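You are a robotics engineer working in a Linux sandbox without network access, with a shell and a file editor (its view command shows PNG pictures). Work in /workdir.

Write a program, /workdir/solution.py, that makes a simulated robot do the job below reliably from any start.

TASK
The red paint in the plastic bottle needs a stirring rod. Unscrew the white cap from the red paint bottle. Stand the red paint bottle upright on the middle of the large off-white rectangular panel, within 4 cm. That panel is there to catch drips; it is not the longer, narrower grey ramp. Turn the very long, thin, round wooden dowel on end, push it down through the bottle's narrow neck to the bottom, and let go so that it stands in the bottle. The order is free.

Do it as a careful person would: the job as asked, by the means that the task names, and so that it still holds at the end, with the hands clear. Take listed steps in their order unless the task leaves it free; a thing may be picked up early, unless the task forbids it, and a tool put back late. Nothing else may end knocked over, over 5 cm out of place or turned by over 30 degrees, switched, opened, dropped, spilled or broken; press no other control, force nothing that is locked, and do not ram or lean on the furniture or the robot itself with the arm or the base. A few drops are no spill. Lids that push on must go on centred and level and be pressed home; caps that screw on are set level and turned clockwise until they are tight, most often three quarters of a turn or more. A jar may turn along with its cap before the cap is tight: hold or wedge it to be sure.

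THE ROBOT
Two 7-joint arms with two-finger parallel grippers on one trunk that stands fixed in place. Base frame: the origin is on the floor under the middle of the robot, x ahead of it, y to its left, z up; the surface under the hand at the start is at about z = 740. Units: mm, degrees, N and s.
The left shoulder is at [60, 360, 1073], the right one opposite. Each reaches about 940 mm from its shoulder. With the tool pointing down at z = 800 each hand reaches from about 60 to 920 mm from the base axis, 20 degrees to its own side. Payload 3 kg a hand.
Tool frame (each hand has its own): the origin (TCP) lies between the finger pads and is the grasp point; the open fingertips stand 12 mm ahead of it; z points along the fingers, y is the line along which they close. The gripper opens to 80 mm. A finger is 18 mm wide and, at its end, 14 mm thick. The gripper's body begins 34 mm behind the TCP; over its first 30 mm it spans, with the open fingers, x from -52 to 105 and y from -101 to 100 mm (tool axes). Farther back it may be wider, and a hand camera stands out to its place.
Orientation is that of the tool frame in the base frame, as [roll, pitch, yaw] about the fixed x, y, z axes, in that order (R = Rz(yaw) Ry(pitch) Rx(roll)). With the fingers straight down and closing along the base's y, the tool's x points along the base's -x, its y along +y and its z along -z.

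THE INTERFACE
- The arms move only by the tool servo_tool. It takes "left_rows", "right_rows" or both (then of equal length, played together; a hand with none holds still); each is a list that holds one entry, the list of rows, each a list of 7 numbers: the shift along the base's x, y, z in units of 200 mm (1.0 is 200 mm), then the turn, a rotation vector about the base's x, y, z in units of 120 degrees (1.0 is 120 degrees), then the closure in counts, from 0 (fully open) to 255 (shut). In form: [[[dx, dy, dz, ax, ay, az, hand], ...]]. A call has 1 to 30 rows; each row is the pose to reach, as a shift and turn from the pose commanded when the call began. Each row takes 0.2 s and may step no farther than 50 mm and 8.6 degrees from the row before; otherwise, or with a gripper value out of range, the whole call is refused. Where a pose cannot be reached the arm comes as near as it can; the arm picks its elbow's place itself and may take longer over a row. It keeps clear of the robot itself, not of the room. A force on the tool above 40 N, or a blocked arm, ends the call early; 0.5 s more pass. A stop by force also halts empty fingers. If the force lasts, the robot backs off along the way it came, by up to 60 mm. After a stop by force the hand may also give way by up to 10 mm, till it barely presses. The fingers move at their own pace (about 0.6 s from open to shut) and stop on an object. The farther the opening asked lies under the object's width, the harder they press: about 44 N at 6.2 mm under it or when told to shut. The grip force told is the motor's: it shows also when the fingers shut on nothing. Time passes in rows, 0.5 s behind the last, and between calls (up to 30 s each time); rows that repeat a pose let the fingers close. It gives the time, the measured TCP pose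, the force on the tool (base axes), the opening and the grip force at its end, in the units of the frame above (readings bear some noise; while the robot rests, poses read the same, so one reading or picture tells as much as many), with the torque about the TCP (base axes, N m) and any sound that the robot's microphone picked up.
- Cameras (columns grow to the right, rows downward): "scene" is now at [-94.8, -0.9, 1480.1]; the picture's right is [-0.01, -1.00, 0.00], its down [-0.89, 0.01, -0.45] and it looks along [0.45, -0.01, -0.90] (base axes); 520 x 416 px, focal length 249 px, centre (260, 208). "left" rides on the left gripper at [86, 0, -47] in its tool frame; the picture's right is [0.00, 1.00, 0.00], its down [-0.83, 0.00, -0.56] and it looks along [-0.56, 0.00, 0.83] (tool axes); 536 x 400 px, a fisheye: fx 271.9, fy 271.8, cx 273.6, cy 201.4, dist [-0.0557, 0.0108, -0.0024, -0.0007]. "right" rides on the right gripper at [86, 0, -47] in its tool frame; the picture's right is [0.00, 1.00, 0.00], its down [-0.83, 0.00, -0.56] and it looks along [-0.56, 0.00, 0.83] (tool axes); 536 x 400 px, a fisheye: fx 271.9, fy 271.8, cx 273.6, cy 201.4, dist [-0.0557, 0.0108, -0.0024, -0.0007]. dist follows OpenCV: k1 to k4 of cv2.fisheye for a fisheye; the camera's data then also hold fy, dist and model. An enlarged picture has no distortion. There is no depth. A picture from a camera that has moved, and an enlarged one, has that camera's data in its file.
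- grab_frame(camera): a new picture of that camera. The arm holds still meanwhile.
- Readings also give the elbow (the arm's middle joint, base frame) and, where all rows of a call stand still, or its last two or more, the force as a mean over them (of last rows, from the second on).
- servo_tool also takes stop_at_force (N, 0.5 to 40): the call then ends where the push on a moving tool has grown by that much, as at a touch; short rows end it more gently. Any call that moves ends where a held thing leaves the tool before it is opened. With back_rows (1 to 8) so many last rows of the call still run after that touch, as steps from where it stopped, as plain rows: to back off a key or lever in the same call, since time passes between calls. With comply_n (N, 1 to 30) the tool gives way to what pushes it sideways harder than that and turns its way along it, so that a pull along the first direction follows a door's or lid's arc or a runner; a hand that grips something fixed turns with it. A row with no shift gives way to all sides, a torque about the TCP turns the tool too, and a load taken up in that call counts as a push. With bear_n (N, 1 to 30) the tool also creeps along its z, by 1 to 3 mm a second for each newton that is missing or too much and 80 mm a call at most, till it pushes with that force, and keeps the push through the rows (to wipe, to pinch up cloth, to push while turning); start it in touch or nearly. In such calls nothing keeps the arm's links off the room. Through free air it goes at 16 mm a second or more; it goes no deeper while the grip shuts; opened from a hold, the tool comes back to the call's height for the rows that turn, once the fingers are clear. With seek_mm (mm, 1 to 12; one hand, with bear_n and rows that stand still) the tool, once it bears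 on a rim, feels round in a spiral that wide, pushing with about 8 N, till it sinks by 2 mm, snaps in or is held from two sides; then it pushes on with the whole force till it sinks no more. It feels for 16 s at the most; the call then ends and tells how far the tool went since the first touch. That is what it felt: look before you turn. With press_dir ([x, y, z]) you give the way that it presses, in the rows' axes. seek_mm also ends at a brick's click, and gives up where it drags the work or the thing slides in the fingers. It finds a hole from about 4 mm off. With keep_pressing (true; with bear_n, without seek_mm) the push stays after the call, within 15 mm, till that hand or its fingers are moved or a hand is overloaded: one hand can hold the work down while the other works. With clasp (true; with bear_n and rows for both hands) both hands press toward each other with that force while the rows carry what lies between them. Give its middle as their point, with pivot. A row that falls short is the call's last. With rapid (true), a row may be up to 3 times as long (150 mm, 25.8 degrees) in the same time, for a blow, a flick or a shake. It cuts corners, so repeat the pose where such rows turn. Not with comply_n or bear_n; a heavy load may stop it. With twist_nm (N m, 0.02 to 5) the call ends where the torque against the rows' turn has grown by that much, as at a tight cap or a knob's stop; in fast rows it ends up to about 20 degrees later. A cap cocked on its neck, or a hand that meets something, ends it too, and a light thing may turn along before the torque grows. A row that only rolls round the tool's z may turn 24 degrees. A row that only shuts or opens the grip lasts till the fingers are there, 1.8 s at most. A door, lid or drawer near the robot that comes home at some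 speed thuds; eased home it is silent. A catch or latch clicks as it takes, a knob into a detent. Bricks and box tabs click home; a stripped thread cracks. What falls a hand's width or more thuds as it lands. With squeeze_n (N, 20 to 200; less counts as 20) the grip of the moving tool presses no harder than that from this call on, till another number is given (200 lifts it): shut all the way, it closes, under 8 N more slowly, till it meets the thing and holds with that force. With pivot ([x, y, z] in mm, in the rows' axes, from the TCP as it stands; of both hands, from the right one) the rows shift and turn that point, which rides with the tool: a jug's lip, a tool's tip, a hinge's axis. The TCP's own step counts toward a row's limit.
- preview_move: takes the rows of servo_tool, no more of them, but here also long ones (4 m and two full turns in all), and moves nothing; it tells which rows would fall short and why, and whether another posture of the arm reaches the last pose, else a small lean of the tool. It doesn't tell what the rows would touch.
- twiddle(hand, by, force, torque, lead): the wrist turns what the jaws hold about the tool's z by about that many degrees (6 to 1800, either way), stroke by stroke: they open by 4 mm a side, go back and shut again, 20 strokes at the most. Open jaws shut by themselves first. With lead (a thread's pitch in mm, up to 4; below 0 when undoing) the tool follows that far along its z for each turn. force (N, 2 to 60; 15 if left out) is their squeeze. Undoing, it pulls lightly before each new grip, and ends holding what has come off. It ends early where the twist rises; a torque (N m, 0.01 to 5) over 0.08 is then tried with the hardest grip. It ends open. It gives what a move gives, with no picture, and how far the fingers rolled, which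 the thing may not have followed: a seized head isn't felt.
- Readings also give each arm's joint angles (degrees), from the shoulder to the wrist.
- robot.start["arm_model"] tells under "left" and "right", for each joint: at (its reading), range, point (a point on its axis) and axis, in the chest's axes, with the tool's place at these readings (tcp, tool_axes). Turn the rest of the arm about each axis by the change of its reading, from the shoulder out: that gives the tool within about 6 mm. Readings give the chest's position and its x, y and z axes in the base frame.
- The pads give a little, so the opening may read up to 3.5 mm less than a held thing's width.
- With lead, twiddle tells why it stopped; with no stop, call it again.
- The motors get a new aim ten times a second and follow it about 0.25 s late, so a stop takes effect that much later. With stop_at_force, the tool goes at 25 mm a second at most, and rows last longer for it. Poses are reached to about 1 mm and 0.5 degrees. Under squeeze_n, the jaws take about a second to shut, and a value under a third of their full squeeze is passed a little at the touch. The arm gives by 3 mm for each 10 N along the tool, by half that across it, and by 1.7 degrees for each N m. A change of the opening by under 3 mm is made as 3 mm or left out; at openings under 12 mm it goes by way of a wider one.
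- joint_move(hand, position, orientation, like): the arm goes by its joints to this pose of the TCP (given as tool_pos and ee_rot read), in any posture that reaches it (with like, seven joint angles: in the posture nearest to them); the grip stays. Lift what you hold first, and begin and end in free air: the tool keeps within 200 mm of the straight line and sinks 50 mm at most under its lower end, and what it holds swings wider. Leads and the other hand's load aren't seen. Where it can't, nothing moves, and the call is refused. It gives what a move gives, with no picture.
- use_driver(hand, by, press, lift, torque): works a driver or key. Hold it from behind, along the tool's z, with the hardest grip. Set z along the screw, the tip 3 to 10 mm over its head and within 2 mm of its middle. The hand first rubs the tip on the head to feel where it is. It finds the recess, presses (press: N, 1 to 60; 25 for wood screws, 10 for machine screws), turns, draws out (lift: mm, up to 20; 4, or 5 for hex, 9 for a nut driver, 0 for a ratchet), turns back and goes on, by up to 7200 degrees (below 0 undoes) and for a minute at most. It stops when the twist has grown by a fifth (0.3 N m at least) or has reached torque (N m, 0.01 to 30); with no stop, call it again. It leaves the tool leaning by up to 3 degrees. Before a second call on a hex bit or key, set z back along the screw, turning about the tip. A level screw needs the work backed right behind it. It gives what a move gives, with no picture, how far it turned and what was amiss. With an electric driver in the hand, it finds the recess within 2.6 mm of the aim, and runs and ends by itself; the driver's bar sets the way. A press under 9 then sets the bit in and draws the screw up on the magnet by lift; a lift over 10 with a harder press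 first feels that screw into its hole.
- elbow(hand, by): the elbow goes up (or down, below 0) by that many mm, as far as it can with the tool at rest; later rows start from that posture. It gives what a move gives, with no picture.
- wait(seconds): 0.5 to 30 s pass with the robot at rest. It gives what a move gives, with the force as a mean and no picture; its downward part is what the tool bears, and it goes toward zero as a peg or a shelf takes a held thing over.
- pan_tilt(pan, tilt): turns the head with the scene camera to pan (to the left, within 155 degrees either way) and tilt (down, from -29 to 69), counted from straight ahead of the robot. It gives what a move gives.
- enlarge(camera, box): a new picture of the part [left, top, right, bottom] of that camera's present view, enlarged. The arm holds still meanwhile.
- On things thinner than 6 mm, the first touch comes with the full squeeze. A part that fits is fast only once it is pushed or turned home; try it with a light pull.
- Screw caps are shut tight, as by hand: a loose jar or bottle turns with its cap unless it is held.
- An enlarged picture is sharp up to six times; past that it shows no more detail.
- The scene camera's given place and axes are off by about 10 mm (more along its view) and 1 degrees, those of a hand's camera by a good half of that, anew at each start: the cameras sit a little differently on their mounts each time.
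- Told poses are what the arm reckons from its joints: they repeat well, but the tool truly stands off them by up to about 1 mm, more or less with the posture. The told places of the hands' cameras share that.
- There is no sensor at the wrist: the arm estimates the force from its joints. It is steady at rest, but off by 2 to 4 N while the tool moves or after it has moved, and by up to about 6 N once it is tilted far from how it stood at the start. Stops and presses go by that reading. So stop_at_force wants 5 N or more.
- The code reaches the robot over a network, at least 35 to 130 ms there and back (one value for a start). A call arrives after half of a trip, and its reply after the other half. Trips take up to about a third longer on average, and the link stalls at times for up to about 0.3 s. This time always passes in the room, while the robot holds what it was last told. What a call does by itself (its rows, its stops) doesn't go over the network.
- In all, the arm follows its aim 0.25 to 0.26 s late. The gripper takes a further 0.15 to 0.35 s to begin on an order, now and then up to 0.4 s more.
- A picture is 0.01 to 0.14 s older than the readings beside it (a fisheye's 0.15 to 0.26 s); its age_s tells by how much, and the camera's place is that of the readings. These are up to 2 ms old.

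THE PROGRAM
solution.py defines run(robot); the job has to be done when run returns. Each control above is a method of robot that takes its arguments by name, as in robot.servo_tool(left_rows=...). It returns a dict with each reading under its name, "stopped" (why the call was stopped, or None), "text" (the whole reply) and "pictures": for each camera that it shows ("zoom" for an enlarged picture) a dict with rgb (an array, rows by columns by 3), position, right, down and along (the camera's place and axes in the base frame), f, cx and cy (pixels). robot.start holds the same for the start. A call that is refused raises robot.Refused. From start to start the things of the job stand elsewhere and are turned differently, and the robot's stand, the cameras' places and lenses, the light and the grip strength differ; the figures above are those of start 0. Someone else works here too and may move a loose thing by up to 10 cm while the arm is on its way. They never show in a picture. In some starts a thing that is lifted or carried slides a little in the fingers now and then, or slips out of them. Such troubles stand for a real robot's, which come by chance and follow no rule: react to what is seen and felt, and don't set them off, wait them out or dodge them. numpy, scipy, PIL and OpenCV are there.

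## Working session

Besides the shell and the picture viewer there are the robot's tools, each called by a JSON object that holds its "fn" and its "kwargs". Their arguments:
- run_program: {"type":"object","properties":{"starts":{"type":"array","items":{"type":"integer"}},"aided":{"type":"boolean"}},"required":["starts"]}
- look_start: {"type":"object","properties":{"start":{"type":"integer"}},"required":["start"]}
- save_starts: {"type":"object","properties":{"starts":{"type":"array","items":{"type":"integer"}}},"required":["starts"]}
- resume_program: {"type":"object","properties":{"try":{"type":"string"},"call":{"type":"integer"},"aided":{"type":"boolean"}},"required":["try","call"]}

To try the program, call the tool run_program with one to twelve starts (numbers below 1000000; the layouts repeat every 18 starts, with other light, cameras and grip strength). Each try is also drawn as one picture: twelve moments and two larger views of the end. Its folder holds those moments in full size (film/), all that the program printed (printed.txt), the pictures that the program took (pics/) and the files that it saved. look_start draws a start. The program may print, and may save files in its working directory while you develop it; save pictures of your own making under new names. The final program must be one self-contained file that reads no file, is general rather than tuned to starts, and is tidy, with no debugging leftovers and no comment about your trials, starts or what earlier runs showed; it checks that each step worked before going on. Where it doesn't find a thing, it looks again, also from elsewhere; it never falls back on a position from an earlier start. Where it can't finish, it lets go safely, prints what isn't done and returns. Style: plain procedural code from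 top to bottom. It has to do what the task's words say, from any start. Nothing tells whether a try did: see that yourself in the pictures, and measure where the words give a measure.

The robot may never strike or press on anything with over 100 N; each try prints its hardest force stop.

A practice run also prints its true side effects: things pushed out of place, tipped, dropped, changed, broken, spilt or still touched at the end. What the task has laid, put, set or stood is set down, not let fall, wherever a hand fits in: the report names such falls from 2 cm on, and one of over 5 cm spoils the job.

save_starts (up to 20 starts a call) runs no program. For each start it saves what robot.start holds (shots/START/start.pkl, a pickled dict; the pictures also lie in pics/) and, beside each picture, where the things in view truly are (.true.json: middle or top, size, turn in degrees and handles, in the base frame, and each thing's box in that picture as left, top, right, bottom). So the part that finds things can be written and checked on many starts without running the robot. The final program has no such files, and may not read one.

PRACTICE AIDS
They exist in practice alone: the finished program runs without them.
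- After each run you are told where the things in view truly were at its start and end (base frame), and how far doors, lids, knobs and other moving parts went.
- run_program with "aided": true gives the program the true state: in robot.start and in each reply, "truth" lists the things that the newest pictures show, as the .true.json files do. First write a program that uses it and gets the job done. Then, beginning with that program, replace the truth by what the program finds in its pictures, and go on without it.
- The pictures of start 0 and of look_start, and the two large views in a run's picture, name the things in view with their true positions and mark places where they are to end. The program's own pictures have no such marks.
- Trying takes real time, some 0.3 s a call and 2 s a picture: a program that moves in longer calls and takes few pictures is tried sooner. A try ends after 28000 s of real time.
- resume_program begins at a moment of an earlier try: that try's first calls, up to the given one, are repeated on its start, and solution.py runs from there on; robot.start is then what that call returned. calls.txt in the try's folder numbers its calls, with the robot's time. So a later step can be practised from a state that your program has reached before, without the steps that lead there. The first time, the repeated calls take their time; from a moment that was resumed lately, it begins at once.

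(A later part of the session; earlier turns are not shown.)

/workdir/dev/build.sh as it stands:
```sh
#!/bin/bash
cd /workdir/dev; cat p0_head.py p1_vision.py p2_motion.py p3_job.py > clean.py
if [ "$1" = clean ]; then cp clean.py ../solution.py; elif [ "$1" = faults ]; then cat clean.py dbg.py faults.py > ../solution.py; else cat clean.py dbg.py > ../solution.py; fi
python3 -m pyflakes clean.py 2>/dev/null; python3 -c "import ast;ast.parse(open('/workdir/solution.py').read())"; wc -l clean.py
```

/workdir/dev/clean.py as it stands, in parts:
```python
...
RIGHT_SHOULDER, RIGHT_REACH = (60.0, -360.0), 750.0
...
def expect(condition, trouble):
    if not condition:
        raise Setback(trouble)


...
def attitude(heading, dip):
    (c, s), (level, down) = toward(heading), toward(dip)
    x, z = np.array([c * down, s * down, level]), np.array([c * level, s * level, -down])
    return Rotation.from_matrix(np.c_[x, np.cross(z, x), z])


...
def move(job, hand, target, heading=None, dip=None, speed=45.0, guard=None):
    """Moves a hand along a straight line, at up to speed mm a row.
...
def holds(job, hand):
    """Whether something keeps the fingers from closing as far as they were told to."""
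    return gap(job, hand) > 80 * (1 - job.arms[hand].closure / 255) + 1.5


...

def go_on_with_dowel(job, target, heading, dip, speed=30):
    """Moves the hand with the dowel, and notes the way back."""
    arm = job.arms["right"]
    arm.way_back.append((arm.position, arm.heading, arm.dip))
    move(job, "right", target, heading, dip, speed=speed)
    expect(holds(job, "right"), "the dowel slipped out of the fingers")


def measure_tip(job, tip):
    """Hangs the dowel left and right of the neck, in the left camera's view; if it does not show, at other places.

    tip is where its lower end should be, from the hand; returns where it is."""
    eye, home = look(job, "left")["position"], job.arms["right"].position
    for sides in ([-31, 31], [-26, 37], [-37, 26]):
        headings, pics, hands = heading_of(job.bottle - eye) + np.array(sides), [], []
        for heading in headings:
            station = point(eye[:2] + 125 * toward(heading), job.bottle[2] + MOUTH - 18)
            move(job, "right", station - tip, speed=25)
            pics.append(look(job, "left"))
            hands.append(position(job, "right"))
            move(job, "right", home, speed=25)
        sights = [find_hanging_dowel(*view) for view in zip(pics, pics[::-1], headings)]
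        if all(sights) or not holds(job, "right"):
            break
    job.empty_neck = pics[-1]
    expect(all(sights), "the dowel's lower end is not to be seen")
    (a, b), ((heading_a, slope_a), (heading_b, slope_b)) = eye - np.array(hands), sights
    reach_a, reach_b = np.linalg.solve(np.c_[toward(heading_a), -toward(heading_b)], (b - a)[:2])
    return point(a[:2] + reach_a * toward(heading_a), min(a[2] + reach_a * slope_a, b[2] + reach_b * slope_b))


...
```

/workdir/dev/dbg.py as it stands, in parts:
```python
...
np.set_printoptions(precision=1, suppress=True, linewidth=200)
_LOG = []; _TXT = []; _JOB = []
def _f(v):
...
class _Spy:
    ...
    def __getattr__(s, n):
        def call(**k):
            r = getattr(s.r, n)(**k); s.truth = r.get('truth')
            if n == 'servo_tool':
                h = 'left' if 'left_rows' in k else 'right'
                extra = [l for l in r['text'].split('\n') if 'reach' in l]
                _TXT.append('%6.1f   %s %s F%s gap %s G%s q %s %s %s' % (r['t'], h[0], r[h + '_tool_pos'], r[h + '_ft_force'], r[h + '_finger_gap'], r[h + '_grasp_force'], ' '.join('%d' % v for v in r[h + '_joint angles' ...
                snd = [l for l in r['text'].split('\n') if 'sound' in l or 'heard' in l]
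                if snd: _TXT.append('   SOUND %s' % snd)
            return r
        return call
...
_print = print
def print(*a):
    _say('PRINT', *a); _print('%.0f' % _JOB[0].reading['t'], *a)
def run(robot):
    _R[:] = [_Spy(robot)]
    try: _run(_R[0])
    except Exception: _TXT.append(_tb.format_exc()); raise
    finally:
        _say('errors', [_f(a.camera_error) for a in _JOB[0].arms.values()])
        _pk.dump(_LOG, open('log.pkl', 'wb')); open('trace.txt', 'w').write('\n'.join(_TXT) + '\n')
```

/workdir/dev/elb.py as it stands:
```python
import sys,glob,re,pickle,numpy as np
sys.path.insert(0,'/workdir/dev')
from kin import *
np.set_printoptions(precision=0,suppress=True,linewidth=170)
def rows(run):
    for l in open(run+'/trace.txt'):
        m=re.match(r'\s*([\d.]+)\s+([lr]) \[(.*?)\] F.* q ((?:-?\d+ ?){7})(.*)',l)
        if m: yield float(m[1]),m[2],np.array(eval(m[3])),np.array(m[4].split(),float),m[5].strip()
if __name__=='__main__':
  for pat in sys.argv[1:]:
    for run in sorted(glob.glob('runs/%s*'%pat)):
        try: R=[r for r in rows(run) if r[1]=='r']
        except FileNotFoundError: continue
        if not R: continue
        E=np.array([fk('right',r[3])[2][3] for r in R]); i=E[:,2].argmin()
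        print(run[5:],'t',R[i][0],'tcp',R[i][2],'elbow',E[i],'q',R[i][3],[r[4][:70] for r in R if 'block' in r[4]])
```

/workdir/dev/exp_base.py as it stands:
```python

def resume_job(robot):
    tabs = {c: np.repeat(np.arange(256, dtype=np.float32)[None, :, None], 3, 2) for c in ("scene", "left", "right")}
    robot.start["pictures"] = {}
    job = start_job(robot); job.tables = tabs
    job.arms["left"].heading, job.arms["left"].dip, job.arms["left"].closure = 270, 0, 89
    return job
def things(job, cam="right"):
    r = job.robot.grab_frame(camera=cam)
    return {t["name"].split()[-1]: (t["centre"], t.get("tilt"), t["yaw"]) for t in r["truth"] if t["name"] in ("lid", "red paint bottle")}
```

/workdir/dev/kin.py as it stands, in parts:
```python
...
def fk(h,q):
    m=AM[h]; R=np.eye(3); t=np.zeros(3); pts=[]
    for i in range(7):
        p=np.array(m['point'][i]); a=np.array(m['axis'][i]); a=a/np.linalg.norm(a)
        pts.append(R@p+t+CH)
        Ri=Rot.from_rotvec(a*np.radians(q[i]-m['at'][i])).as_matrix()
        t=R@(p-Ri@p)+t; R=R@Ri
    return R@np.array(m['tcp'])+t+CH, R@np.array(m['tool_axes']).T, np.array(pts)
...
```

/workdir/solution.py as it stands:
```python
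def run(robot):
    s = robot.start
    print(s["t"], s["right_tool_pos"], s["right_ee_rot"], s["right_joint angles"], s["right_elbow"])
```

{"fn": "resume_program", "kwargs": {"try": "064_start813", "call": 99}}

```text
start 813: the program ran to its end; ended at 159 s after 0 calls; force stops 0; side effects: paint red is still touched; dowel is still touched; picture: runs/068_start813/film.png
truly, at the start (base frame, mm): red paint bottle middle [401.0, 151.0, 806.0], turned 122.0 degrees; spare floor panel middle [465.0, 431.0, 744.0], turned -24.0 degrees; wooden dowel middle [450.0, -172.0, 742.0], turned -30.0 degrees; lid middle [401.0, 151.0, 862.0], turned 121.0 degrees
truly, at the end (base frame, mm): red paint bottle middle [478.0, 41.0, 806.0], turned 122.0 degrees; spare floor panel middle [465.0, 431.0, 744.0], turned -24.0 degrees; wooden dowel middle [479.0, -112.0, 955.0], turned -180.0 degrees; lid middle [433.0, -69.0, 754.0], turned 6.0 degrees; stray screw middle [632.0, -7.0, 742.0], turned -106.0 degrees; model skip middle [680.0, 55.0, 763.0], turned 0.0 degrees; stray screw middle [641.0, -131.0, 742.0], turned 20.0 degrees; model timber middle [735.0, -88.0, 747.0], turned -85.0 degrees; model timber middle [760.0, -25.0, 747.0], turned -104.0 degrees; spare wheel middle [670.0, -195.0, 751.0], turned -90.0 degrees; model timber middle [750.0, -110.0, 747.0], turned -86.0 degrees; cup of nuts middle [805.0, 65.0, 770.0], turned -90.0 degrees; yellow duster middle [773.0, 206.0, 740.0], its own corners [[673.0, 310.0, 741.0], [667.0, 112.0, 741.0], [866.0, 106.0, 742.0], [872.0, 303.0, 741.0]], 100% lying open; green battery middle [680.0, -300.0, 750.0], turned -86.0 degrees; model pallet middle [775.0, -205.0, 745.0], turned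 -99.0 degrees; blue model drum middle [895.0, -100.0, 771.0], turned -90.0 degrees
truly, parts that move: near cab door turns from 0 (shut) to 80 (open) degrees: 0 at the start, 0 to 0 on the way, 0 at the end; far cab door turns from 0 (shut) to 80 (open) degrees: 0 at the start, 0 to 0 on the way, 0 at the end
159.0 [478.9, -65.4, 979.2] [179.9, -15.2, 90.5] [-84.8, 4.1, 117.7, 138.2, 15.5, 36.5, 110.3] [131.0, -338.1, 1391.1]
```

{"fn": "resume_program", "kwargs": {"try": "064_start813", "call": 100}}

```text
start 813: the program ran to its end; ended at 163 s after 0 calls; force stops 0; side effects: paint red is still touched; dowel is still touched; picture: runs/069_start813/film.png
truly, at the start (base frame, mm): red paint bottle middle [401.0, 151.0, 806.0], turned 122.0 degrees; spare floor panel middle [465.0, 431.0, 744.0], turned -24.0 degrees; wooden dowel middle [450.0, -172.0, 742.0], turned -30.0 degrees; lid middle [401.0, 151.0, 862.0], turned 121.0 degrees
truly, at the end (base frame, mm): red paint bottle middle [478.0, 41.0, 807.0], turned 122.0 degrees; spare floor panel middle [465.0, 431.0, 744.0], turned -24.0 degrees; wooden dowel middle [479.0, -60.0, 1031.0], turned 180.0 degrees; lid middle [433.0, -69.0, 754.0], turned 6.0 degrees; stray screw middle [632.0, -7.0, 742.0], turned -106.0 degrees; model skip middle [680.0, 55.0, 763.0], turned 0.0 degrees; stray screw middle [641.0, -131.0, 742.0], turned 20.0 degrees; model timber middle [735.0, -88.0, 747.0], turned -85.0 degrees; model timber middle [760.0, -25.0, 747.0], turned -104.0 degrees; spare wheel middle [670.0, -195.0, 751.0], turned -90.0 degrees; model timber middle [750.0, -110.0, 747.0], turned -86.0 degrees; cup of nuts middle [805.0, 65.0, 770.0], turned -90.0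 degrees; yellow duster middle [773.0, 206.0, 740.0], its own corners [[673.0, 310.0, 741.0], [667.0, 112.0, 741.0], [866.0, 106.0, 742.0], [872.0, 303.0, 741.0]], 100% lying open; model pallet middle [775.0, -205.0, 745.0], turned -99.0 degrees; green battery middle [680.0, -300.0, 750.0], turned -86.0 degrees; paint brush middle [764.0, 341.0, 745.0], turned 5.0 degrees
truly, parts that move: near cab door turns from 0 (shut) to 80 (open) degrees: 0 at the start, 0 to 0 on the way, 0 at the end; far cab door turns from 0 (shut) to 80 (open) degrees: 0 at the start, 0 to 0 on the way, 0 at the end
162.8 [478.5, -74.5, 1083.2] [71.4, -89.9, -161.7] [-74.3, 72.1, 98.2, 147.8, 49.1, 19.6, 55.7] [219.0, -624.1, 1181.1]
```

{"fn": "resume_program", "kwargs": {"try": "064_start813", "call": 109}}

```text
start 813: the program ran to its end; ended at 173 s after 0 calls; force stops 0; side effects: paint red is still touched; dowel is still touched; picture: runs/070_start813/film.png
truly, at the start (base frame, mm): red paint bottle middle [401.0, 151.0, 806.0], turned 122.0 degrees; spare floor panel middle [465.0, 431.0, 744.0], turned -24.0 degrees; wooden dowel middle [450.0, -172.0, 742.0], turned -30.0 degrees; lid middle [401.0, 151.0, 862.0], turned 121.0 degrees
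truly, at the end (base frame, mm): red paint bottle middle [478.0, 41.0, 806.0], turned 122.0 degrees; spare floor panel middle [465.0, 431.0, 744.0], turned -24.0 degrees; wooden dowel middle [478.0, 41.0, 1032.0], turned 180.0 degrees; lid middle [433.0, -69.0, 754.0], turned 6.0 degrees; stray screw middle [632.0, -7.0, 742.0], turned -106.0 degrees; model skip middle [680.0, 55.0, 763.0], turned 0.0 degrees; stray screw middle [641.0, -131.0, 742.0], turned 20.0 degrees; model timber middle [735.0, -88.0, 747.0], turned -85.0 degrees; model timber middle [760.0, -25.0, 747.0], turned -104.0 degrees; spare wheel middle [670.0, -195.0, 751.0], turned -90.0 degrees; model timber middle [750.0, -110.0, 747.0], turned -86.0 degrees; cup of nuts middle [805.0, 65.0, 770.0], turned -90.0 degrees; yellow duster middle [773.0, 206.0, 740.0], its own corners [[673.0, 310.0, 741.0], [667.0, 112.0, 741.0], [866.0, 106.0, 742.0], [872.0, 303.0, 741.0]], 100% lying open; model pallet middle [775.0, -205.0, 745.0], turned -99.0 degrees; green battery middle [680.0, -300.0, 750.0], turned -86.0 degrees; paint brush middle [764.0, 341.0, 745.0], turned 5.0 degrees
truly, parts that move: near cab door turns from 0 (shut) to 80 (open) degrees: 0 at the start, 0 to 0 on the way, 0 at the end; far cab door turns from 0 (shut) to 80 (open) degrees: 0 at the start, 0 to 0 on the way, 0 at the end
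173.1 [477.9, 30.1, 1084.5] [164.7, -88.9, 105.1] [-52.8, 78.6, 98.5, 139.5, 54.2, 3.4, 49.2] [311.0, -555.1, 1148.1]
```

```bash
cd /workdir; cat dev/clean.py dev/exp_base.py > solution.py
cat >> solution.py <<'E'
def run(robot):
    job = resume_job(robot); arm = job.arms["right"]; arm.closure = 255; arm.heading, arm.dip = 90, 0; arm.orientation = attitude(90, 0)
    def tell(tag):
        r = job.reading; print(tag, r["t"], r["right_tool_pos"], r["right_ee_rot"], r["right_joint angles"], r["right_elbow"], r["right_finger_gap"], r["stopped"])
    tell("start")
    job.reading = robot.elbow(hand="right", by=200); tell("elbow"); print(job.reading["text"][-600:])
    home = arm.position
    for p in ((408, -27, 1046), home, (536, -40, 1046), home, (478, 31, 1085), (478, 31, 1015), (478, 31, 945)):
        move(job, "right", np.array(p, float), speed=25); tell("moved")
E
```

```text
(no output)
```

{"fn": "resume_program", "kwargs": {"try": "064_start813", "call": 100}}

```text
start 813: the program ran to its end; ended at 176 s after 8 calls; force stops 0; side effects: paint red is still touched; dowel is still touched; picture: runs/071_start813/film.png
truly, at the start (base frame, mm): red paint bottle middle [401.0, 151.0, 806.0], turned 122.0 degrees; spare floor panel middle [465.0, 431.0, 744.0], turned -24.0 degrees; wooden dowel middle [450.0, -172.0, 742.0], turned -30.0 degrees; lid middle [401.0, 151.0, 862.0], turned 121.0 degrees
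truly, at the end (base frame, mm): red paint bottle middle [478.0, 41.0, 806.0], turned 122.0 degrees; spare floor panel middle [465.0, 431.0, 744.0], turned -24.0 degrees; wooden dowel middle [479.0, 42.0, 893.0], turned 180.0 degrees; lid middle [433.0, -69.0, 754.0], turned 6.0 degrees; stray screw middle [632.0, -7.0, 742.0], turned -106.0 degrees; model skip middle [680.0, 55.0, 763.0], turned 0.0 degrees; stray screw middle [641.0, -131.0, 742.0], turned 20.0 degrees; model timber middle [735.0, -88.0, 747.0], turned -85.0 degrees; model timber middle [760.0, -25.0, 747.0], turned -104.0 degrees; spare wheel middle [670.0, -195.0, 751.0], turned -90.0 degrees; model timber middle [750.0, -110.0, 747.0], turned -86.0 degrees; cup of nuts middle [805.0, 65.0, 770.0], turned -90.0 degrees; yellow duster middle [773.0, 206.0, 740.0], its own corners [[673.0, 310.0, 741.0], [667.0, 112.0, 741.0], [866.0, 106.0, 742.0], [872.0, 303.0, 741.0]], 100% lying open; model pallet middle [775.0, -205.0, 745.0], turned -99.0 degrees; green battery middle [680.0, -300.0, 750.0], turned -86.0 degrees; paint brush middle [764.0, 341.0, 745.0], turned 5.0 degrees
truly, parts that move: near cab door turns from 0 (shut) to 80 (open) degrees: 0 at the start, 0 to 0 on the way, 0 at the end; far cab door turns from 0 (shut) to 80 (open) degrees: 0 at the start, 0 to 0 on the way, 0 at the end
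start 162.8 [478.8, -74.8, 1083.3] [71.5, -89.9, -161.7] [-74.3, 72.0, 98.2, 147.8, 49.1, 19.7, 55.7] [219.0, -624.1, 1182.1] 3.8 None
elbow 164.7 [478.7, -74.7, 1083.3] [70.6, -89.9, -160.9] [-86.5, 19.9, 102.2, 143.6, 90.7, 64.6, 37.5] [146.0, -445.9, 1376.0] 3.8 None
38, -0.06, 0.17]
left_finger_gap: 63.2
left_grasp_force: 37.9
left_joint angles: [2.3, 43.7, 12.7, 127.5, 100.1, 79.6, 7.9]
left_elbow: [335.2, 331.1, 1246.0]
right_tool_pos: [478.7, -74.7, 1083.3]
right_ee_rot: [70.6, -89.9, -160.9]
right_ft_force: [-1.8, -3.1, 3.4]
right_wrist_torque: [-0.37, -0.07, -0.26]
right_finger_gap: 3.8
right_grasp_force: 38.0
right_joint angles: [-86.5, 19.9, 102.2, 143.6, 90.7, 64.6, 37.5]
right_elbow: [146.0, -445.9, 1376.0]
chest position: [-0.2, 0.3, 1072.7]
chest axes: [[1.0, 0.0, 0.0001], [0.0, 1.0, -0.0002], [-0.0001, 0.0002, 1.0]]
head pan, tilt: [6.9, 63.9]
moved 166.5 [408.1, -26.9, 1045.6] [-90.8, -90.0, 0.6] [-83.4, 20.9, 107.7, 152.0, 102.2, 60.1, 26.6] [148.0, -439.2, 1377.0] 3.8 None
moved 168.2 [478.9, -74.8, 1083.5] [86.9, -90.0, -177.2] [-86.9, 19.6, 102.5, 143.6, 90.8, 64.9, 37.6] [144.9, -443.9, 1377.0] 3.8 None
moved 169.8 [535.9, -39.3, 1046.4] [-90.9, -90.0, 0.7] [-50.1, 26.4, 70.0, 131.6, 89.4, 59.8, 34.8] [225.9, -438.0, 1343.1] 3.8 None
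moved 171.3 [479.1, -74.8, 1082.5] [-84.9, -90.0, -5.3] [-88.9, 16.5, 104.0, 143.6, 92.3, 67.6, 37.6] [140.8, -429.2, 1382.0] 3.8 None
moved 173.3 [477.9, 31.5, 1085.2] [-112.5, -90.0, 22.2] [-74.8, -6.9, 100.5, 137.5, 114.2, 78.0, 40.0] [123.9, -287.9, 1384.9] 3.8 None
moved 174.8 [478.0, 30.6, 1014.6] [-93.2, -90.0, 2.9] [-88.6, -24.6, 112.8, 138.5, 124.1, 93.5, 37.7] [132.0, -197.1, 1346.9] 3.8 None
moved 176.4 [478.5, 30.5, 944.7] [-95.0, -90.0, 4.7] [-97.5, -36.3, 122.6, 137.0, 130.8, 102.0, 34.2] [158.1, -148.2, 1300.9] 3.8 None
```

```bash
cd /workdir; cat > /tmp/e2.py <<'E'
import sys; sys.path.insert(0,'dev')
from elb import *
import cv2
img=np.full((700,1400,3),255,np.uint8)
out=[]
for run in sorted(glob.glob('runs/0*')):
    try: R=list(rows(run))
    except FileNotFoundError: continue
    for r in R:
        h='right' if r[1]=='r' else 'left'
        P=fk(h,r[3])[2]; e=P[3]; w=P[4]
        cv2.circle(img,(int(700-e[1]*0.7),int((1450-e[2])*1.5)),1,(255,0,0) if h=='left' else (0,0,255),-1)
        if h=='right' and e[1]<-450: out.append((e[2],run,r[0],r[2],e,w))
for z in range(1000,1451,50): cv2.putText(img,str(z),(2,int((1450-z)*1.5)),0,.4,(0,0,0))
for y in range(-900,901,100): cv2.putText(img,str(y),(int(700-y*.7),690),0,.4,(0,0,0))
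cv2.imwrite('/tmp/e.png',img)
for o in sorted(out,key=lambda o:o[0])[:12]: print(*o[1:])
E
python3 /tmp/e2.py
```

```text
runs/031_start127 554.3 [ 445. -186. 1083.] [  86. -650. 1221.] [ 372. -397. 1130.]
runs/031_start127 617.8 [ 448. -188. 1082.] [  84. -636. 1246.] [ 377. -399. 1135.]
runs/031_start127 682.8 [ 450. -187. 1083.] [  89. -636. 1246.] [ 377. -393. 1135.]
runs/031_start127 747.8 [ 448. -152.  753.] [ 308. -459. 1261.] [ 435. -237.  963.]
runs/031_start127 749.0 [ 448. -152.  753.] [ 308. -459. 1261.] [ 435. -237.  963.]
runs/031_start127 750.4 [ 448. -152.  753.] [ 308. -459. 1261.] [ 435. -237.  963.]
runs/031_start127 751.6 [ 448. -152.  753.] [ 308. -459. 1261.] [ 435. -237.  963.]
runs/031_start127 709.8 [ 448. -152.  753.] [ 307. -454. 1265.] [ 435. -237.  963.]
runs/031_start127 711.2 [ 448. -152.  753.] [ 307. -454. 1265.] [ 435. -237.  963.]
runs/031_start127 746.0 [ 448. -152.  755.] [ 304. -461. 1266.] [ 439. -245.  967.]
runs/016_start4 236.9 [ 471. -177.  753.] [ 303. -459. 1267.] [ 447. -264.  959.]
runs/016_start4 238.1 [ 471. -177.  753.] [ 303. -459. 1267.] [ 447. -264.  959.]
```

View /tmp/e.png

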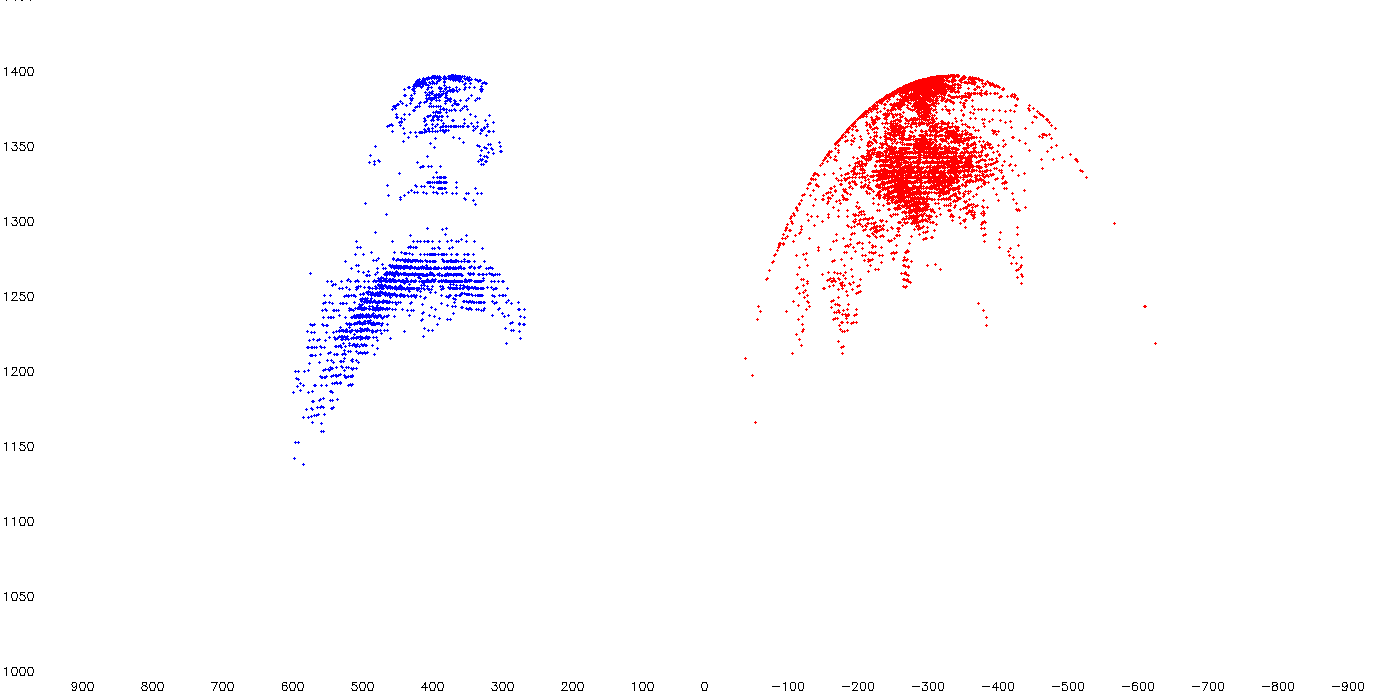

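```bash
cd /workdir; python3 - <<'E'
p='dev/p3_job.py'; s=open(p).read()
old=s[s.index('def go_on_with_dowel('):s.index('def measure_tip(')]
new='''def go_on_with_dowel(job, target, heading, dip, speed=30):
    """Moves the hand with the dowel, and notes the way back.

    An elbow that has swung outward is taken back up, lest the forearm come down on a tall thing."""
    arm = job.arms["right"]
    arm.way_back.append((arm.position, arm.heading, arm.dip))
    move(job, "right", target, heading, dip, speed=speed)
    if job.reading["right_elbow"][1] < RIGHT_SHOULDER[1] - 100:
        job.reading = job.robot.elbow(hand="right", by=250)
    expect(holds(job, "right"), "the dowel slipped out of the fingers")


'''
open(p,'w').write(s.replace(old,new))
p='dev/dbg.py'; s=open(p).read()
s=s.replace("""            if n == 'servo_tool':""","""            for l in r['text'].split('\\n'):
                if 'leant' in l or 'hardest press' in l or 'blocked' in l: _PRESS.add(l[:120])
            if n == 'elbow': _PRESS.add('elbow call at %.0f -> %s' % (r['t'], r['right_elbow']))
            if n == 'servo_tool':""")
s=s.replace("_LOG = [];","_PRESS = set(); _LOG = [];")
s=s.replace("    finally:\n","    finally:\n        _print('arm contacts:', sorted(_PRESS))\n")
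open(p,'w').write(s)
E
dev/build.sh clean; cat dev/clean.py dev/exp_base.py > solution.py
cat >> solution.py <<'E'
def run(robot):
    job = resume_job(robot); arm = job.arms["right"]; arm.closure = 255; arm.heading, arm.dip = 90, 75; arm.orientation = attitude(90, 75)
    def tell(tag):
        r = job.reading; print(tag, r["t"], r["right_tool_pos"], r["right_ee_rot"], r["right_joint angles"], r["right_elbow"], r["right_finger_gap"], r["stopped"], [l for l in r["text"].split("\n") if "leant" in l or "hardest" in l])
    tell("start")
    go_on_with_dowel(job, np.array([478.5, -74.5, 1083.0]), 90, 0); tell("level")
    for i in range(2):
        job.reading = robot.elbow(hand="right", by=250); tell("elbow again")
    home = arm.position
    for p in ((408, -27, 1046), home, (536, -40, 1046), home, (478, 31, 1085), (478, 31, 1015), (478, 31, 945)):
        move(job, "right", np.array(p, float), speed=25); tell("moved")
    r = robot.grab_frame(camera="left"); print([t for t in r["truth"] if "dowel" in t["name"]])
E
```

```text
1092 clean.py
```

{"fn": "resume_program", "kwargs": {"try": "064_start813", "call": 99, "aided": true}}

```text
start 813: the program crashed; ended at 177 s after 10 calls; force stops 0; side effects: paint red is still touched; dowel is still touched; picture: runs/072_start813/film.png
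truly, at the start (base frame, mm): red paint bottle middle [401.0, 151.0, 806.0], turned 122.0 degrees; spare floor panel middle [465.0, 431.0, 744.0], turned -24.0 degrees; wooden dowel middle [450.0, -172.0, 742.0], turned -30.0 degrees; lid middle [401.0, 151.0, 862.0], turned 121.0 degrees
truly, at the end (base frame, mm): red paint bottle middle [478.0, 41.0, 807.0], turned 122.0 degrees; spare floor panel middle [465.0, 431.0, 744.0], turned -24.0 degrees; wooden dowel middle [551.0, 136.0, 890.0], turned 102.0 degrees; lid middle [433.0, -69.0, 754.0], turned 6.0 degrees; stray screw middle [632.0, -7.0, 742.0], turned -106.0 degrees; model skip middle [680.0, 55.0, 763.0], turned 0.0 degrees; stray screw middle [641.0, -131.0, 742.0], turned 20.0 degrees; model timber middle [735.0, -88.0, 747.0], turned -85.0 degrees; model timber middle [760.0, -25.0, 747.0], turned -104.0 degrees; spare wheel middle [670.0, -195.0, 751.0], turned -90.0 degrees; model timber middle [750.0, -110.0, 747.0], turned -86.0 degrees; cup of nuts middle [805.0, 65.0, 770.0], turned -90.0 degrees; yellow duster middle [773.0, 206.0, 740.0], its own corners [[673.0, 310.0, 741.0], [667.0, 112.0, 741.0], [866.0, 106.0, 742.0], [872.0, 303.0, 741.0]], 100% lying open; model pallet middle [775.0, -205.0, 745.0], turned -99.0 degrees; green battery middle [680.0, -300.0, 750.0], turned -86.0 degrees; paint brush middle [764.0, 341.0, 745.0], turned 5.0 degrees
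truly, parts that move: near cab door turns from 0 (shut) to 80 (open) degrees: 0 at the start, 0 to 0 on the way, 0 at the end; far cab door turns from 0 (shut) to 80 (open) degrees: 0 at the start, 0 to 0 on the way, 0 at the end
start 159.0 [478.9, -65.4, 979.2] [179.9, -15.2, 90.5] [-84.8, 4.1, 117.7, 138.2, 15.5, 36.5, 110.3] [131.0, -338.1, 1391.1] 3.8 None []
level 164.9 [478.3, -73.9, 1083.3] [125.8, -89.6, 144.0] [-95.0, 12.1, 109.4, 143.7, 94.3, 71.5, 37.9] [134.0, -406.2, 1388.0] 3.8 None []
elbow again 166.2 [478.3, -74.1, 1083.6] [100.0, -89.8, 169.8] [-115.9, 6.1, 129.0, 143.8, 97.4, 77.8, 38.4] [126.2, -372.1, 1393.2] 3.8 None []
elbow again 167.0 [478.2, -74.5, 1083.4] [102.2, -89.8, 167.6] [-115.8, 6.1, 129.0, 143.8, 97.4, 77.7, 38.4] [126.2, -372.1, 1393.2] 3.8 None []
moved 168.8 [407.8, -27.1, 1045.7] [107.5, -89.8, 162.3] [-108.7, 9.6, 131.9, 152.7, 106.7, 71.3, 29.3] [119.1, -378.1, 1393.8] 3.8 None []
moved 170.5 [478.2, -74.5, 1083.6] [109.4, -89.8, 160.4] [-113.3, 6.5, 126.5, 143.9, 97.2, 77.3, 38.3] [125.9, -375.0, 1393.0] 3.8 None []
moved 172.2 [535.7, -40.0, 1046.5] [100.3, -89.8, 169.5] [-116.8, -15.2, 129.7, 132.7, 108.2, 90.3, 38.7] [176.9, -269.0, 1363.9] 3.8 None []
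moved 173.8 [477.8, -73.9, 1083.2] [115.5, -89.7, 154.3] [-112.3, 6.7, 125.6, 143.9, 97.1, 77.0, 38.3] [126.1, -375.9, 1392.1] 3.8 None []
moved 175.7 [478.0, 31.7, 1085.4] [111.2, -89.8, 158.7] [-101.5, -2.2, 128.1, 137.1, 111.7, 73.7, 38.6] [136.0, -311.2, 1387.1] 3.8 None []
Traceback (most recent call last):
  File "solution.py", line 1113, in run
    move(job, "right", np.array(p, float), speed=25); tell("moved")
    ~~~~^^^^^^^^^^^^^^^^^^^^^^^^^^^^^^^^^^^^^^^^^^^^
  File "solution.py", line 455, in move
    expect("left the tool" not in stopped, f"the {hand} hand lost what it held")
    ~~~~~~^^^^^^^^^^^^^^^^^^^^^^^^^^^^^^^^^^^^^^^^^^^^^^^^^^^^^^^^^^^^^^^^^^^^^^
  File "solution.py", line 70, in expect
    raise Setback(trouble)
<run_path>.Setback: the right hand lost what it held
```

```bash
cd /workdir; cat dev/clean.py dev/exp_base.py > solution.py
cat >> solution.py <<'E'
def run(robot):
    job = resume_job(robot); arm = job.arms["right"]; arm.closure = 255; arm.heading, arm.dip = 90, 75; arm.orientation = attitude(90, 75)
    def tell(tag):
        r = job.reading; t = [(t["centre"], t["tilt"], t["foot_top_z"]) for t in robot.grab_frame(camera="right")["truth"] if "dowel" in t["name"]]
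        print(tag, r["t"], r["right_tool_pos"], r["right_ft_force"], r["right_elbow"], r["right_finger_gap"], r["stopped"], t)
    tell("start")
    go_on_with_dowel(job, np.array([478.5, -74.5, 1083.0]), 90, 0); tell("level")
    for i in range(2):
        job.reading = robot.elbow(hand="right", by=250); tell("elbow again")
    home = arm.position
    for p in ((408, -27, 1046), home, (536, -40, 1046), home, (478, 31, 1085), (478, 31, 1070), (478, 31, 1055), (478, 31, 1015), (478, 31, 945)):
        move(job, "right", np.array(p, float), speed=25); tell("moved")
E
cat runs/072_start813/calls.txt | tail -12; ls runs/072_start813/film
```

```text
98 155.3 s servo_tool
99 159.0 s servo_tool
100 162.8 s servo_tool
101 164.9 s elbow
102 166.2 s elbow
103 167.0 s elbow
104 168.8 s servo_tool
105 170.5 s servo_tool
106 172.2 s servo_tool
107 173.8 s servo_tool
108 175.7 s servo_tool
109 177.2 s servo_tool
00_152s.png
01_152s.png
02_163s.png
03_163s.png
04_163s.png
05_163s.png
06_172s.png
07_172s.png
08_172s.png
09_172s.png
10_177s.png
11_177s.png
```

View /workdir/runs/072_start813/film.png

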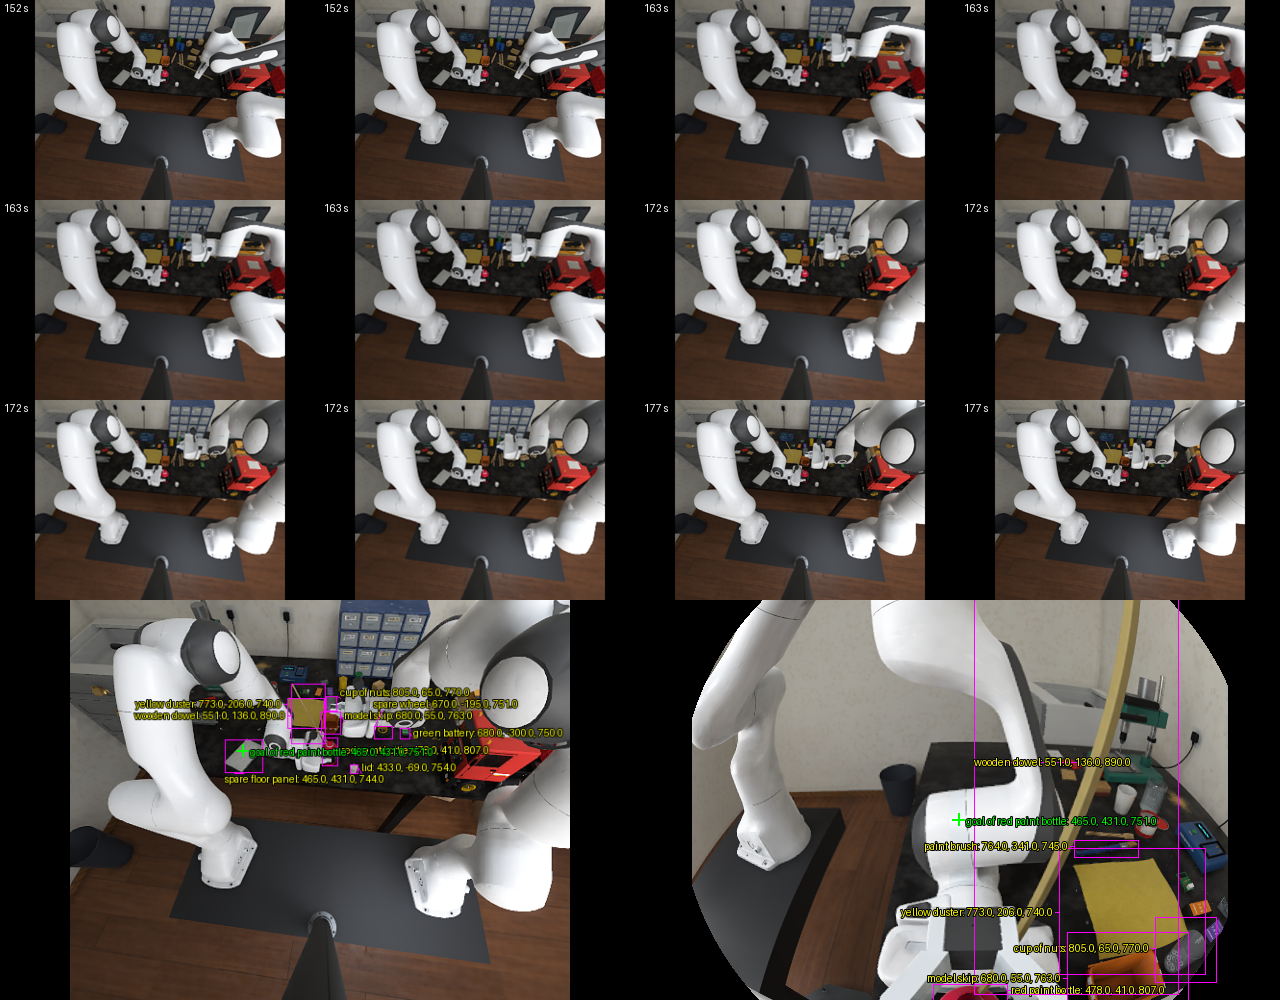

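{"fn": "resume_program", "kwargs": {"try": "064_start813", "call": 99, "aided": true}}

```text
start 813: the program ran to its end; ended at 181 s after 26 calls; force stops 0; side effects: paint red is still touched; dowel is still touched; picture: runs/073_start813/film.png
truly, at the start (base frame, mm): red paint bottle middle [401.0, 151.0, 806.0], turned 122.0 degrees; spare floor panel middle [465.0, 431.0, 744.0], turned -24.0 degrees; wooden dowel middle [450.0, -172.0, 742.0], turned -30.0 degrees; lid middle [401.0, 151.0, 862.0], turned 121.0 degrees
truly, at the end (base frame, mm): red paint bottle middle [478.0, 41.0, 806.0], turned 122.0 degrees; spare floor panel middle [465.0, 431.0, 744.0], turned -24.0 degrees; wooden dowel middle [479.0, 43.0, 950.0], turned 180.0 degrees; lid middle [433.0, -69.0, 754.0], turned 6.0 degrees; stray screw middle [632.0, -7.0, 742.0], turned -106.0 degrees; model skip middle [680.0, 55.0, 763.0], turned 0.0 degrees; stray screw middle [641.0, -131.0, 742.0], turned 20.0 degrees; model timber middle [735.0, -88.0, 747.0], turned -85.0 degrees; model timber middle [760.0, -25.0, 747.0], turned -104.0 degrees; spare wheel middle [670.0, -195.0, 751.0], turned -90.0 degrees; model timber middle [750.0, -110.0, 747.0], turned -86.0 degrees; cup of nuts middle [805.0, 65.0, 770.0], turned -90.0 degrees; yellow duster middle [773.0, 206.0, 740.0], its own corners [[673.0, 310.0, 741.0], [667.0, 112.0, 741.0], [866.0, 106.0, 742.0], [872.0, 303.0, 741.0]], 100% lying open; model pallet middle [775.0, -205.0, 745.0], turned -99.0 degrees; green battery middle [680.0, -300.0, 750.0], turned -86.0 degrees; paint brush middle [764.0, 341.0, 745.0], turned 5.0 degrees
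truly, parts that move: near cab door turns from 0 (shut) to 80 (open) degrees: 0 at the start, 0 to 0 on the way, 0 at the end; far cab door turns from 0 (shut) to 80 (open) degrees: 0 at the start, 0 to 0 on the way, 0 at the end
start 159.0 [479.3, -65.3, 979.4] [0.7, -1.0, 1.0] [131.0, -336.1, 1391.1] 3.8 None [([480.0, -111.0, 950.0], 70, [899.0, 1001.0])]
level 164.9 [477.8, -74.3, 1083.2] [-1.7, -2.4, 2.8] [135.1, -411.2, 1387.1] 3.8 None [([478.0, -56.0, 1031.0], 6, [891.0, 1171.0])]
elbow again 166.3 [477.9, -74.9, 1083.2] [-2.3, -1.7, 3.5] [125.1, -372.1, 1392.9] 3.8 None [([478.0, -57.0, 1031.0], 6, [891.0, 1171.0])]
elbow again 167.2 [477.8, -74.6, 1083.2] [-1.9, -1.3, 3.7] [125.1, -372.1, 1392.9] 3.8 None [([478.0, -57.0, 1031.0], 6, [891.0, 1171.0])]
moved 169.0 [407.6, -26.7, 1046.5] [-1.5, -3.7, 3.2] [118.1, -378.1, 1394.0] 3.8 None [([408.0, -9.0, 994.0], 6, [855.0, 1134.0])]
moved 170.8 [478.0, -74.4, 1083.1] [-3.4, -2.8, 3.2] [125.1, -374.3, 1393.0] 3.8 None [([478.0, -57.0, 1031.0], 6, [891.0, 1171.0])]
moved 172.5 [535.4, -39.6, 1046.5] [-2.8, -1.5, 2.8] [177.0, -270.9, 1365.1] 3.8 None [([536.0, -22.0, 994.0], 6, [854.0, 1134.0])]
moved 174.1 [478.1, -74.8, 1083.7] [-2.2, -1.7, 3.9] [124.8, -375.9, 1393.0] 3.8 None [([478.0, -57.0, 1031.0], 6, [891.0, 1171.0])]
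moved 176.1 [477.7, 31.5, 1085.6] [-3.4, -2.6, 3.0] [135.9, -311.9, 1387.0] 3.8 None [([478.0, 49.0, 1033.0], 6, [893.0, 1173.0])]
moved 177.1 [477.6, 31.2, 1070.1] [-2.5, -1.7, 3.4] [140.2, -297.1, 1383.1] 3.8 None [([478.0, 49.0, 1018.0], 6, [878.0, 1158.0])]
moved 178.1 [477.5, 31.1, 1055.2] [-2.9, -2.6, 4.7] [146.1, -288.2, 1380.0] 3.8 None [([478.0, 49.0, 1003.0], 6, [863.0, 1143.0])]
moved 179.3 [477.9, 31.0, 1015.5] [-3.1, -2.5, 4.7] [159.9, -251.8, 1365.0] 3.8 None [([478.0, 52.0, 964.0], 9, [825.0, 1103.0])]
moved 181.0 [478.9, 30.0, 952.4] [-4.5, -7.7, 25.2] [187.1, -202.9, 1330.0] 3.7 None [([479.0, 43.0, 950.0], 14, [813.0, 1087.0])]
```

```bash
cd /workdir; dev/build.sh; cp dev/clean.py dev/final_v10.py
```

```text
1092 clean.py
```

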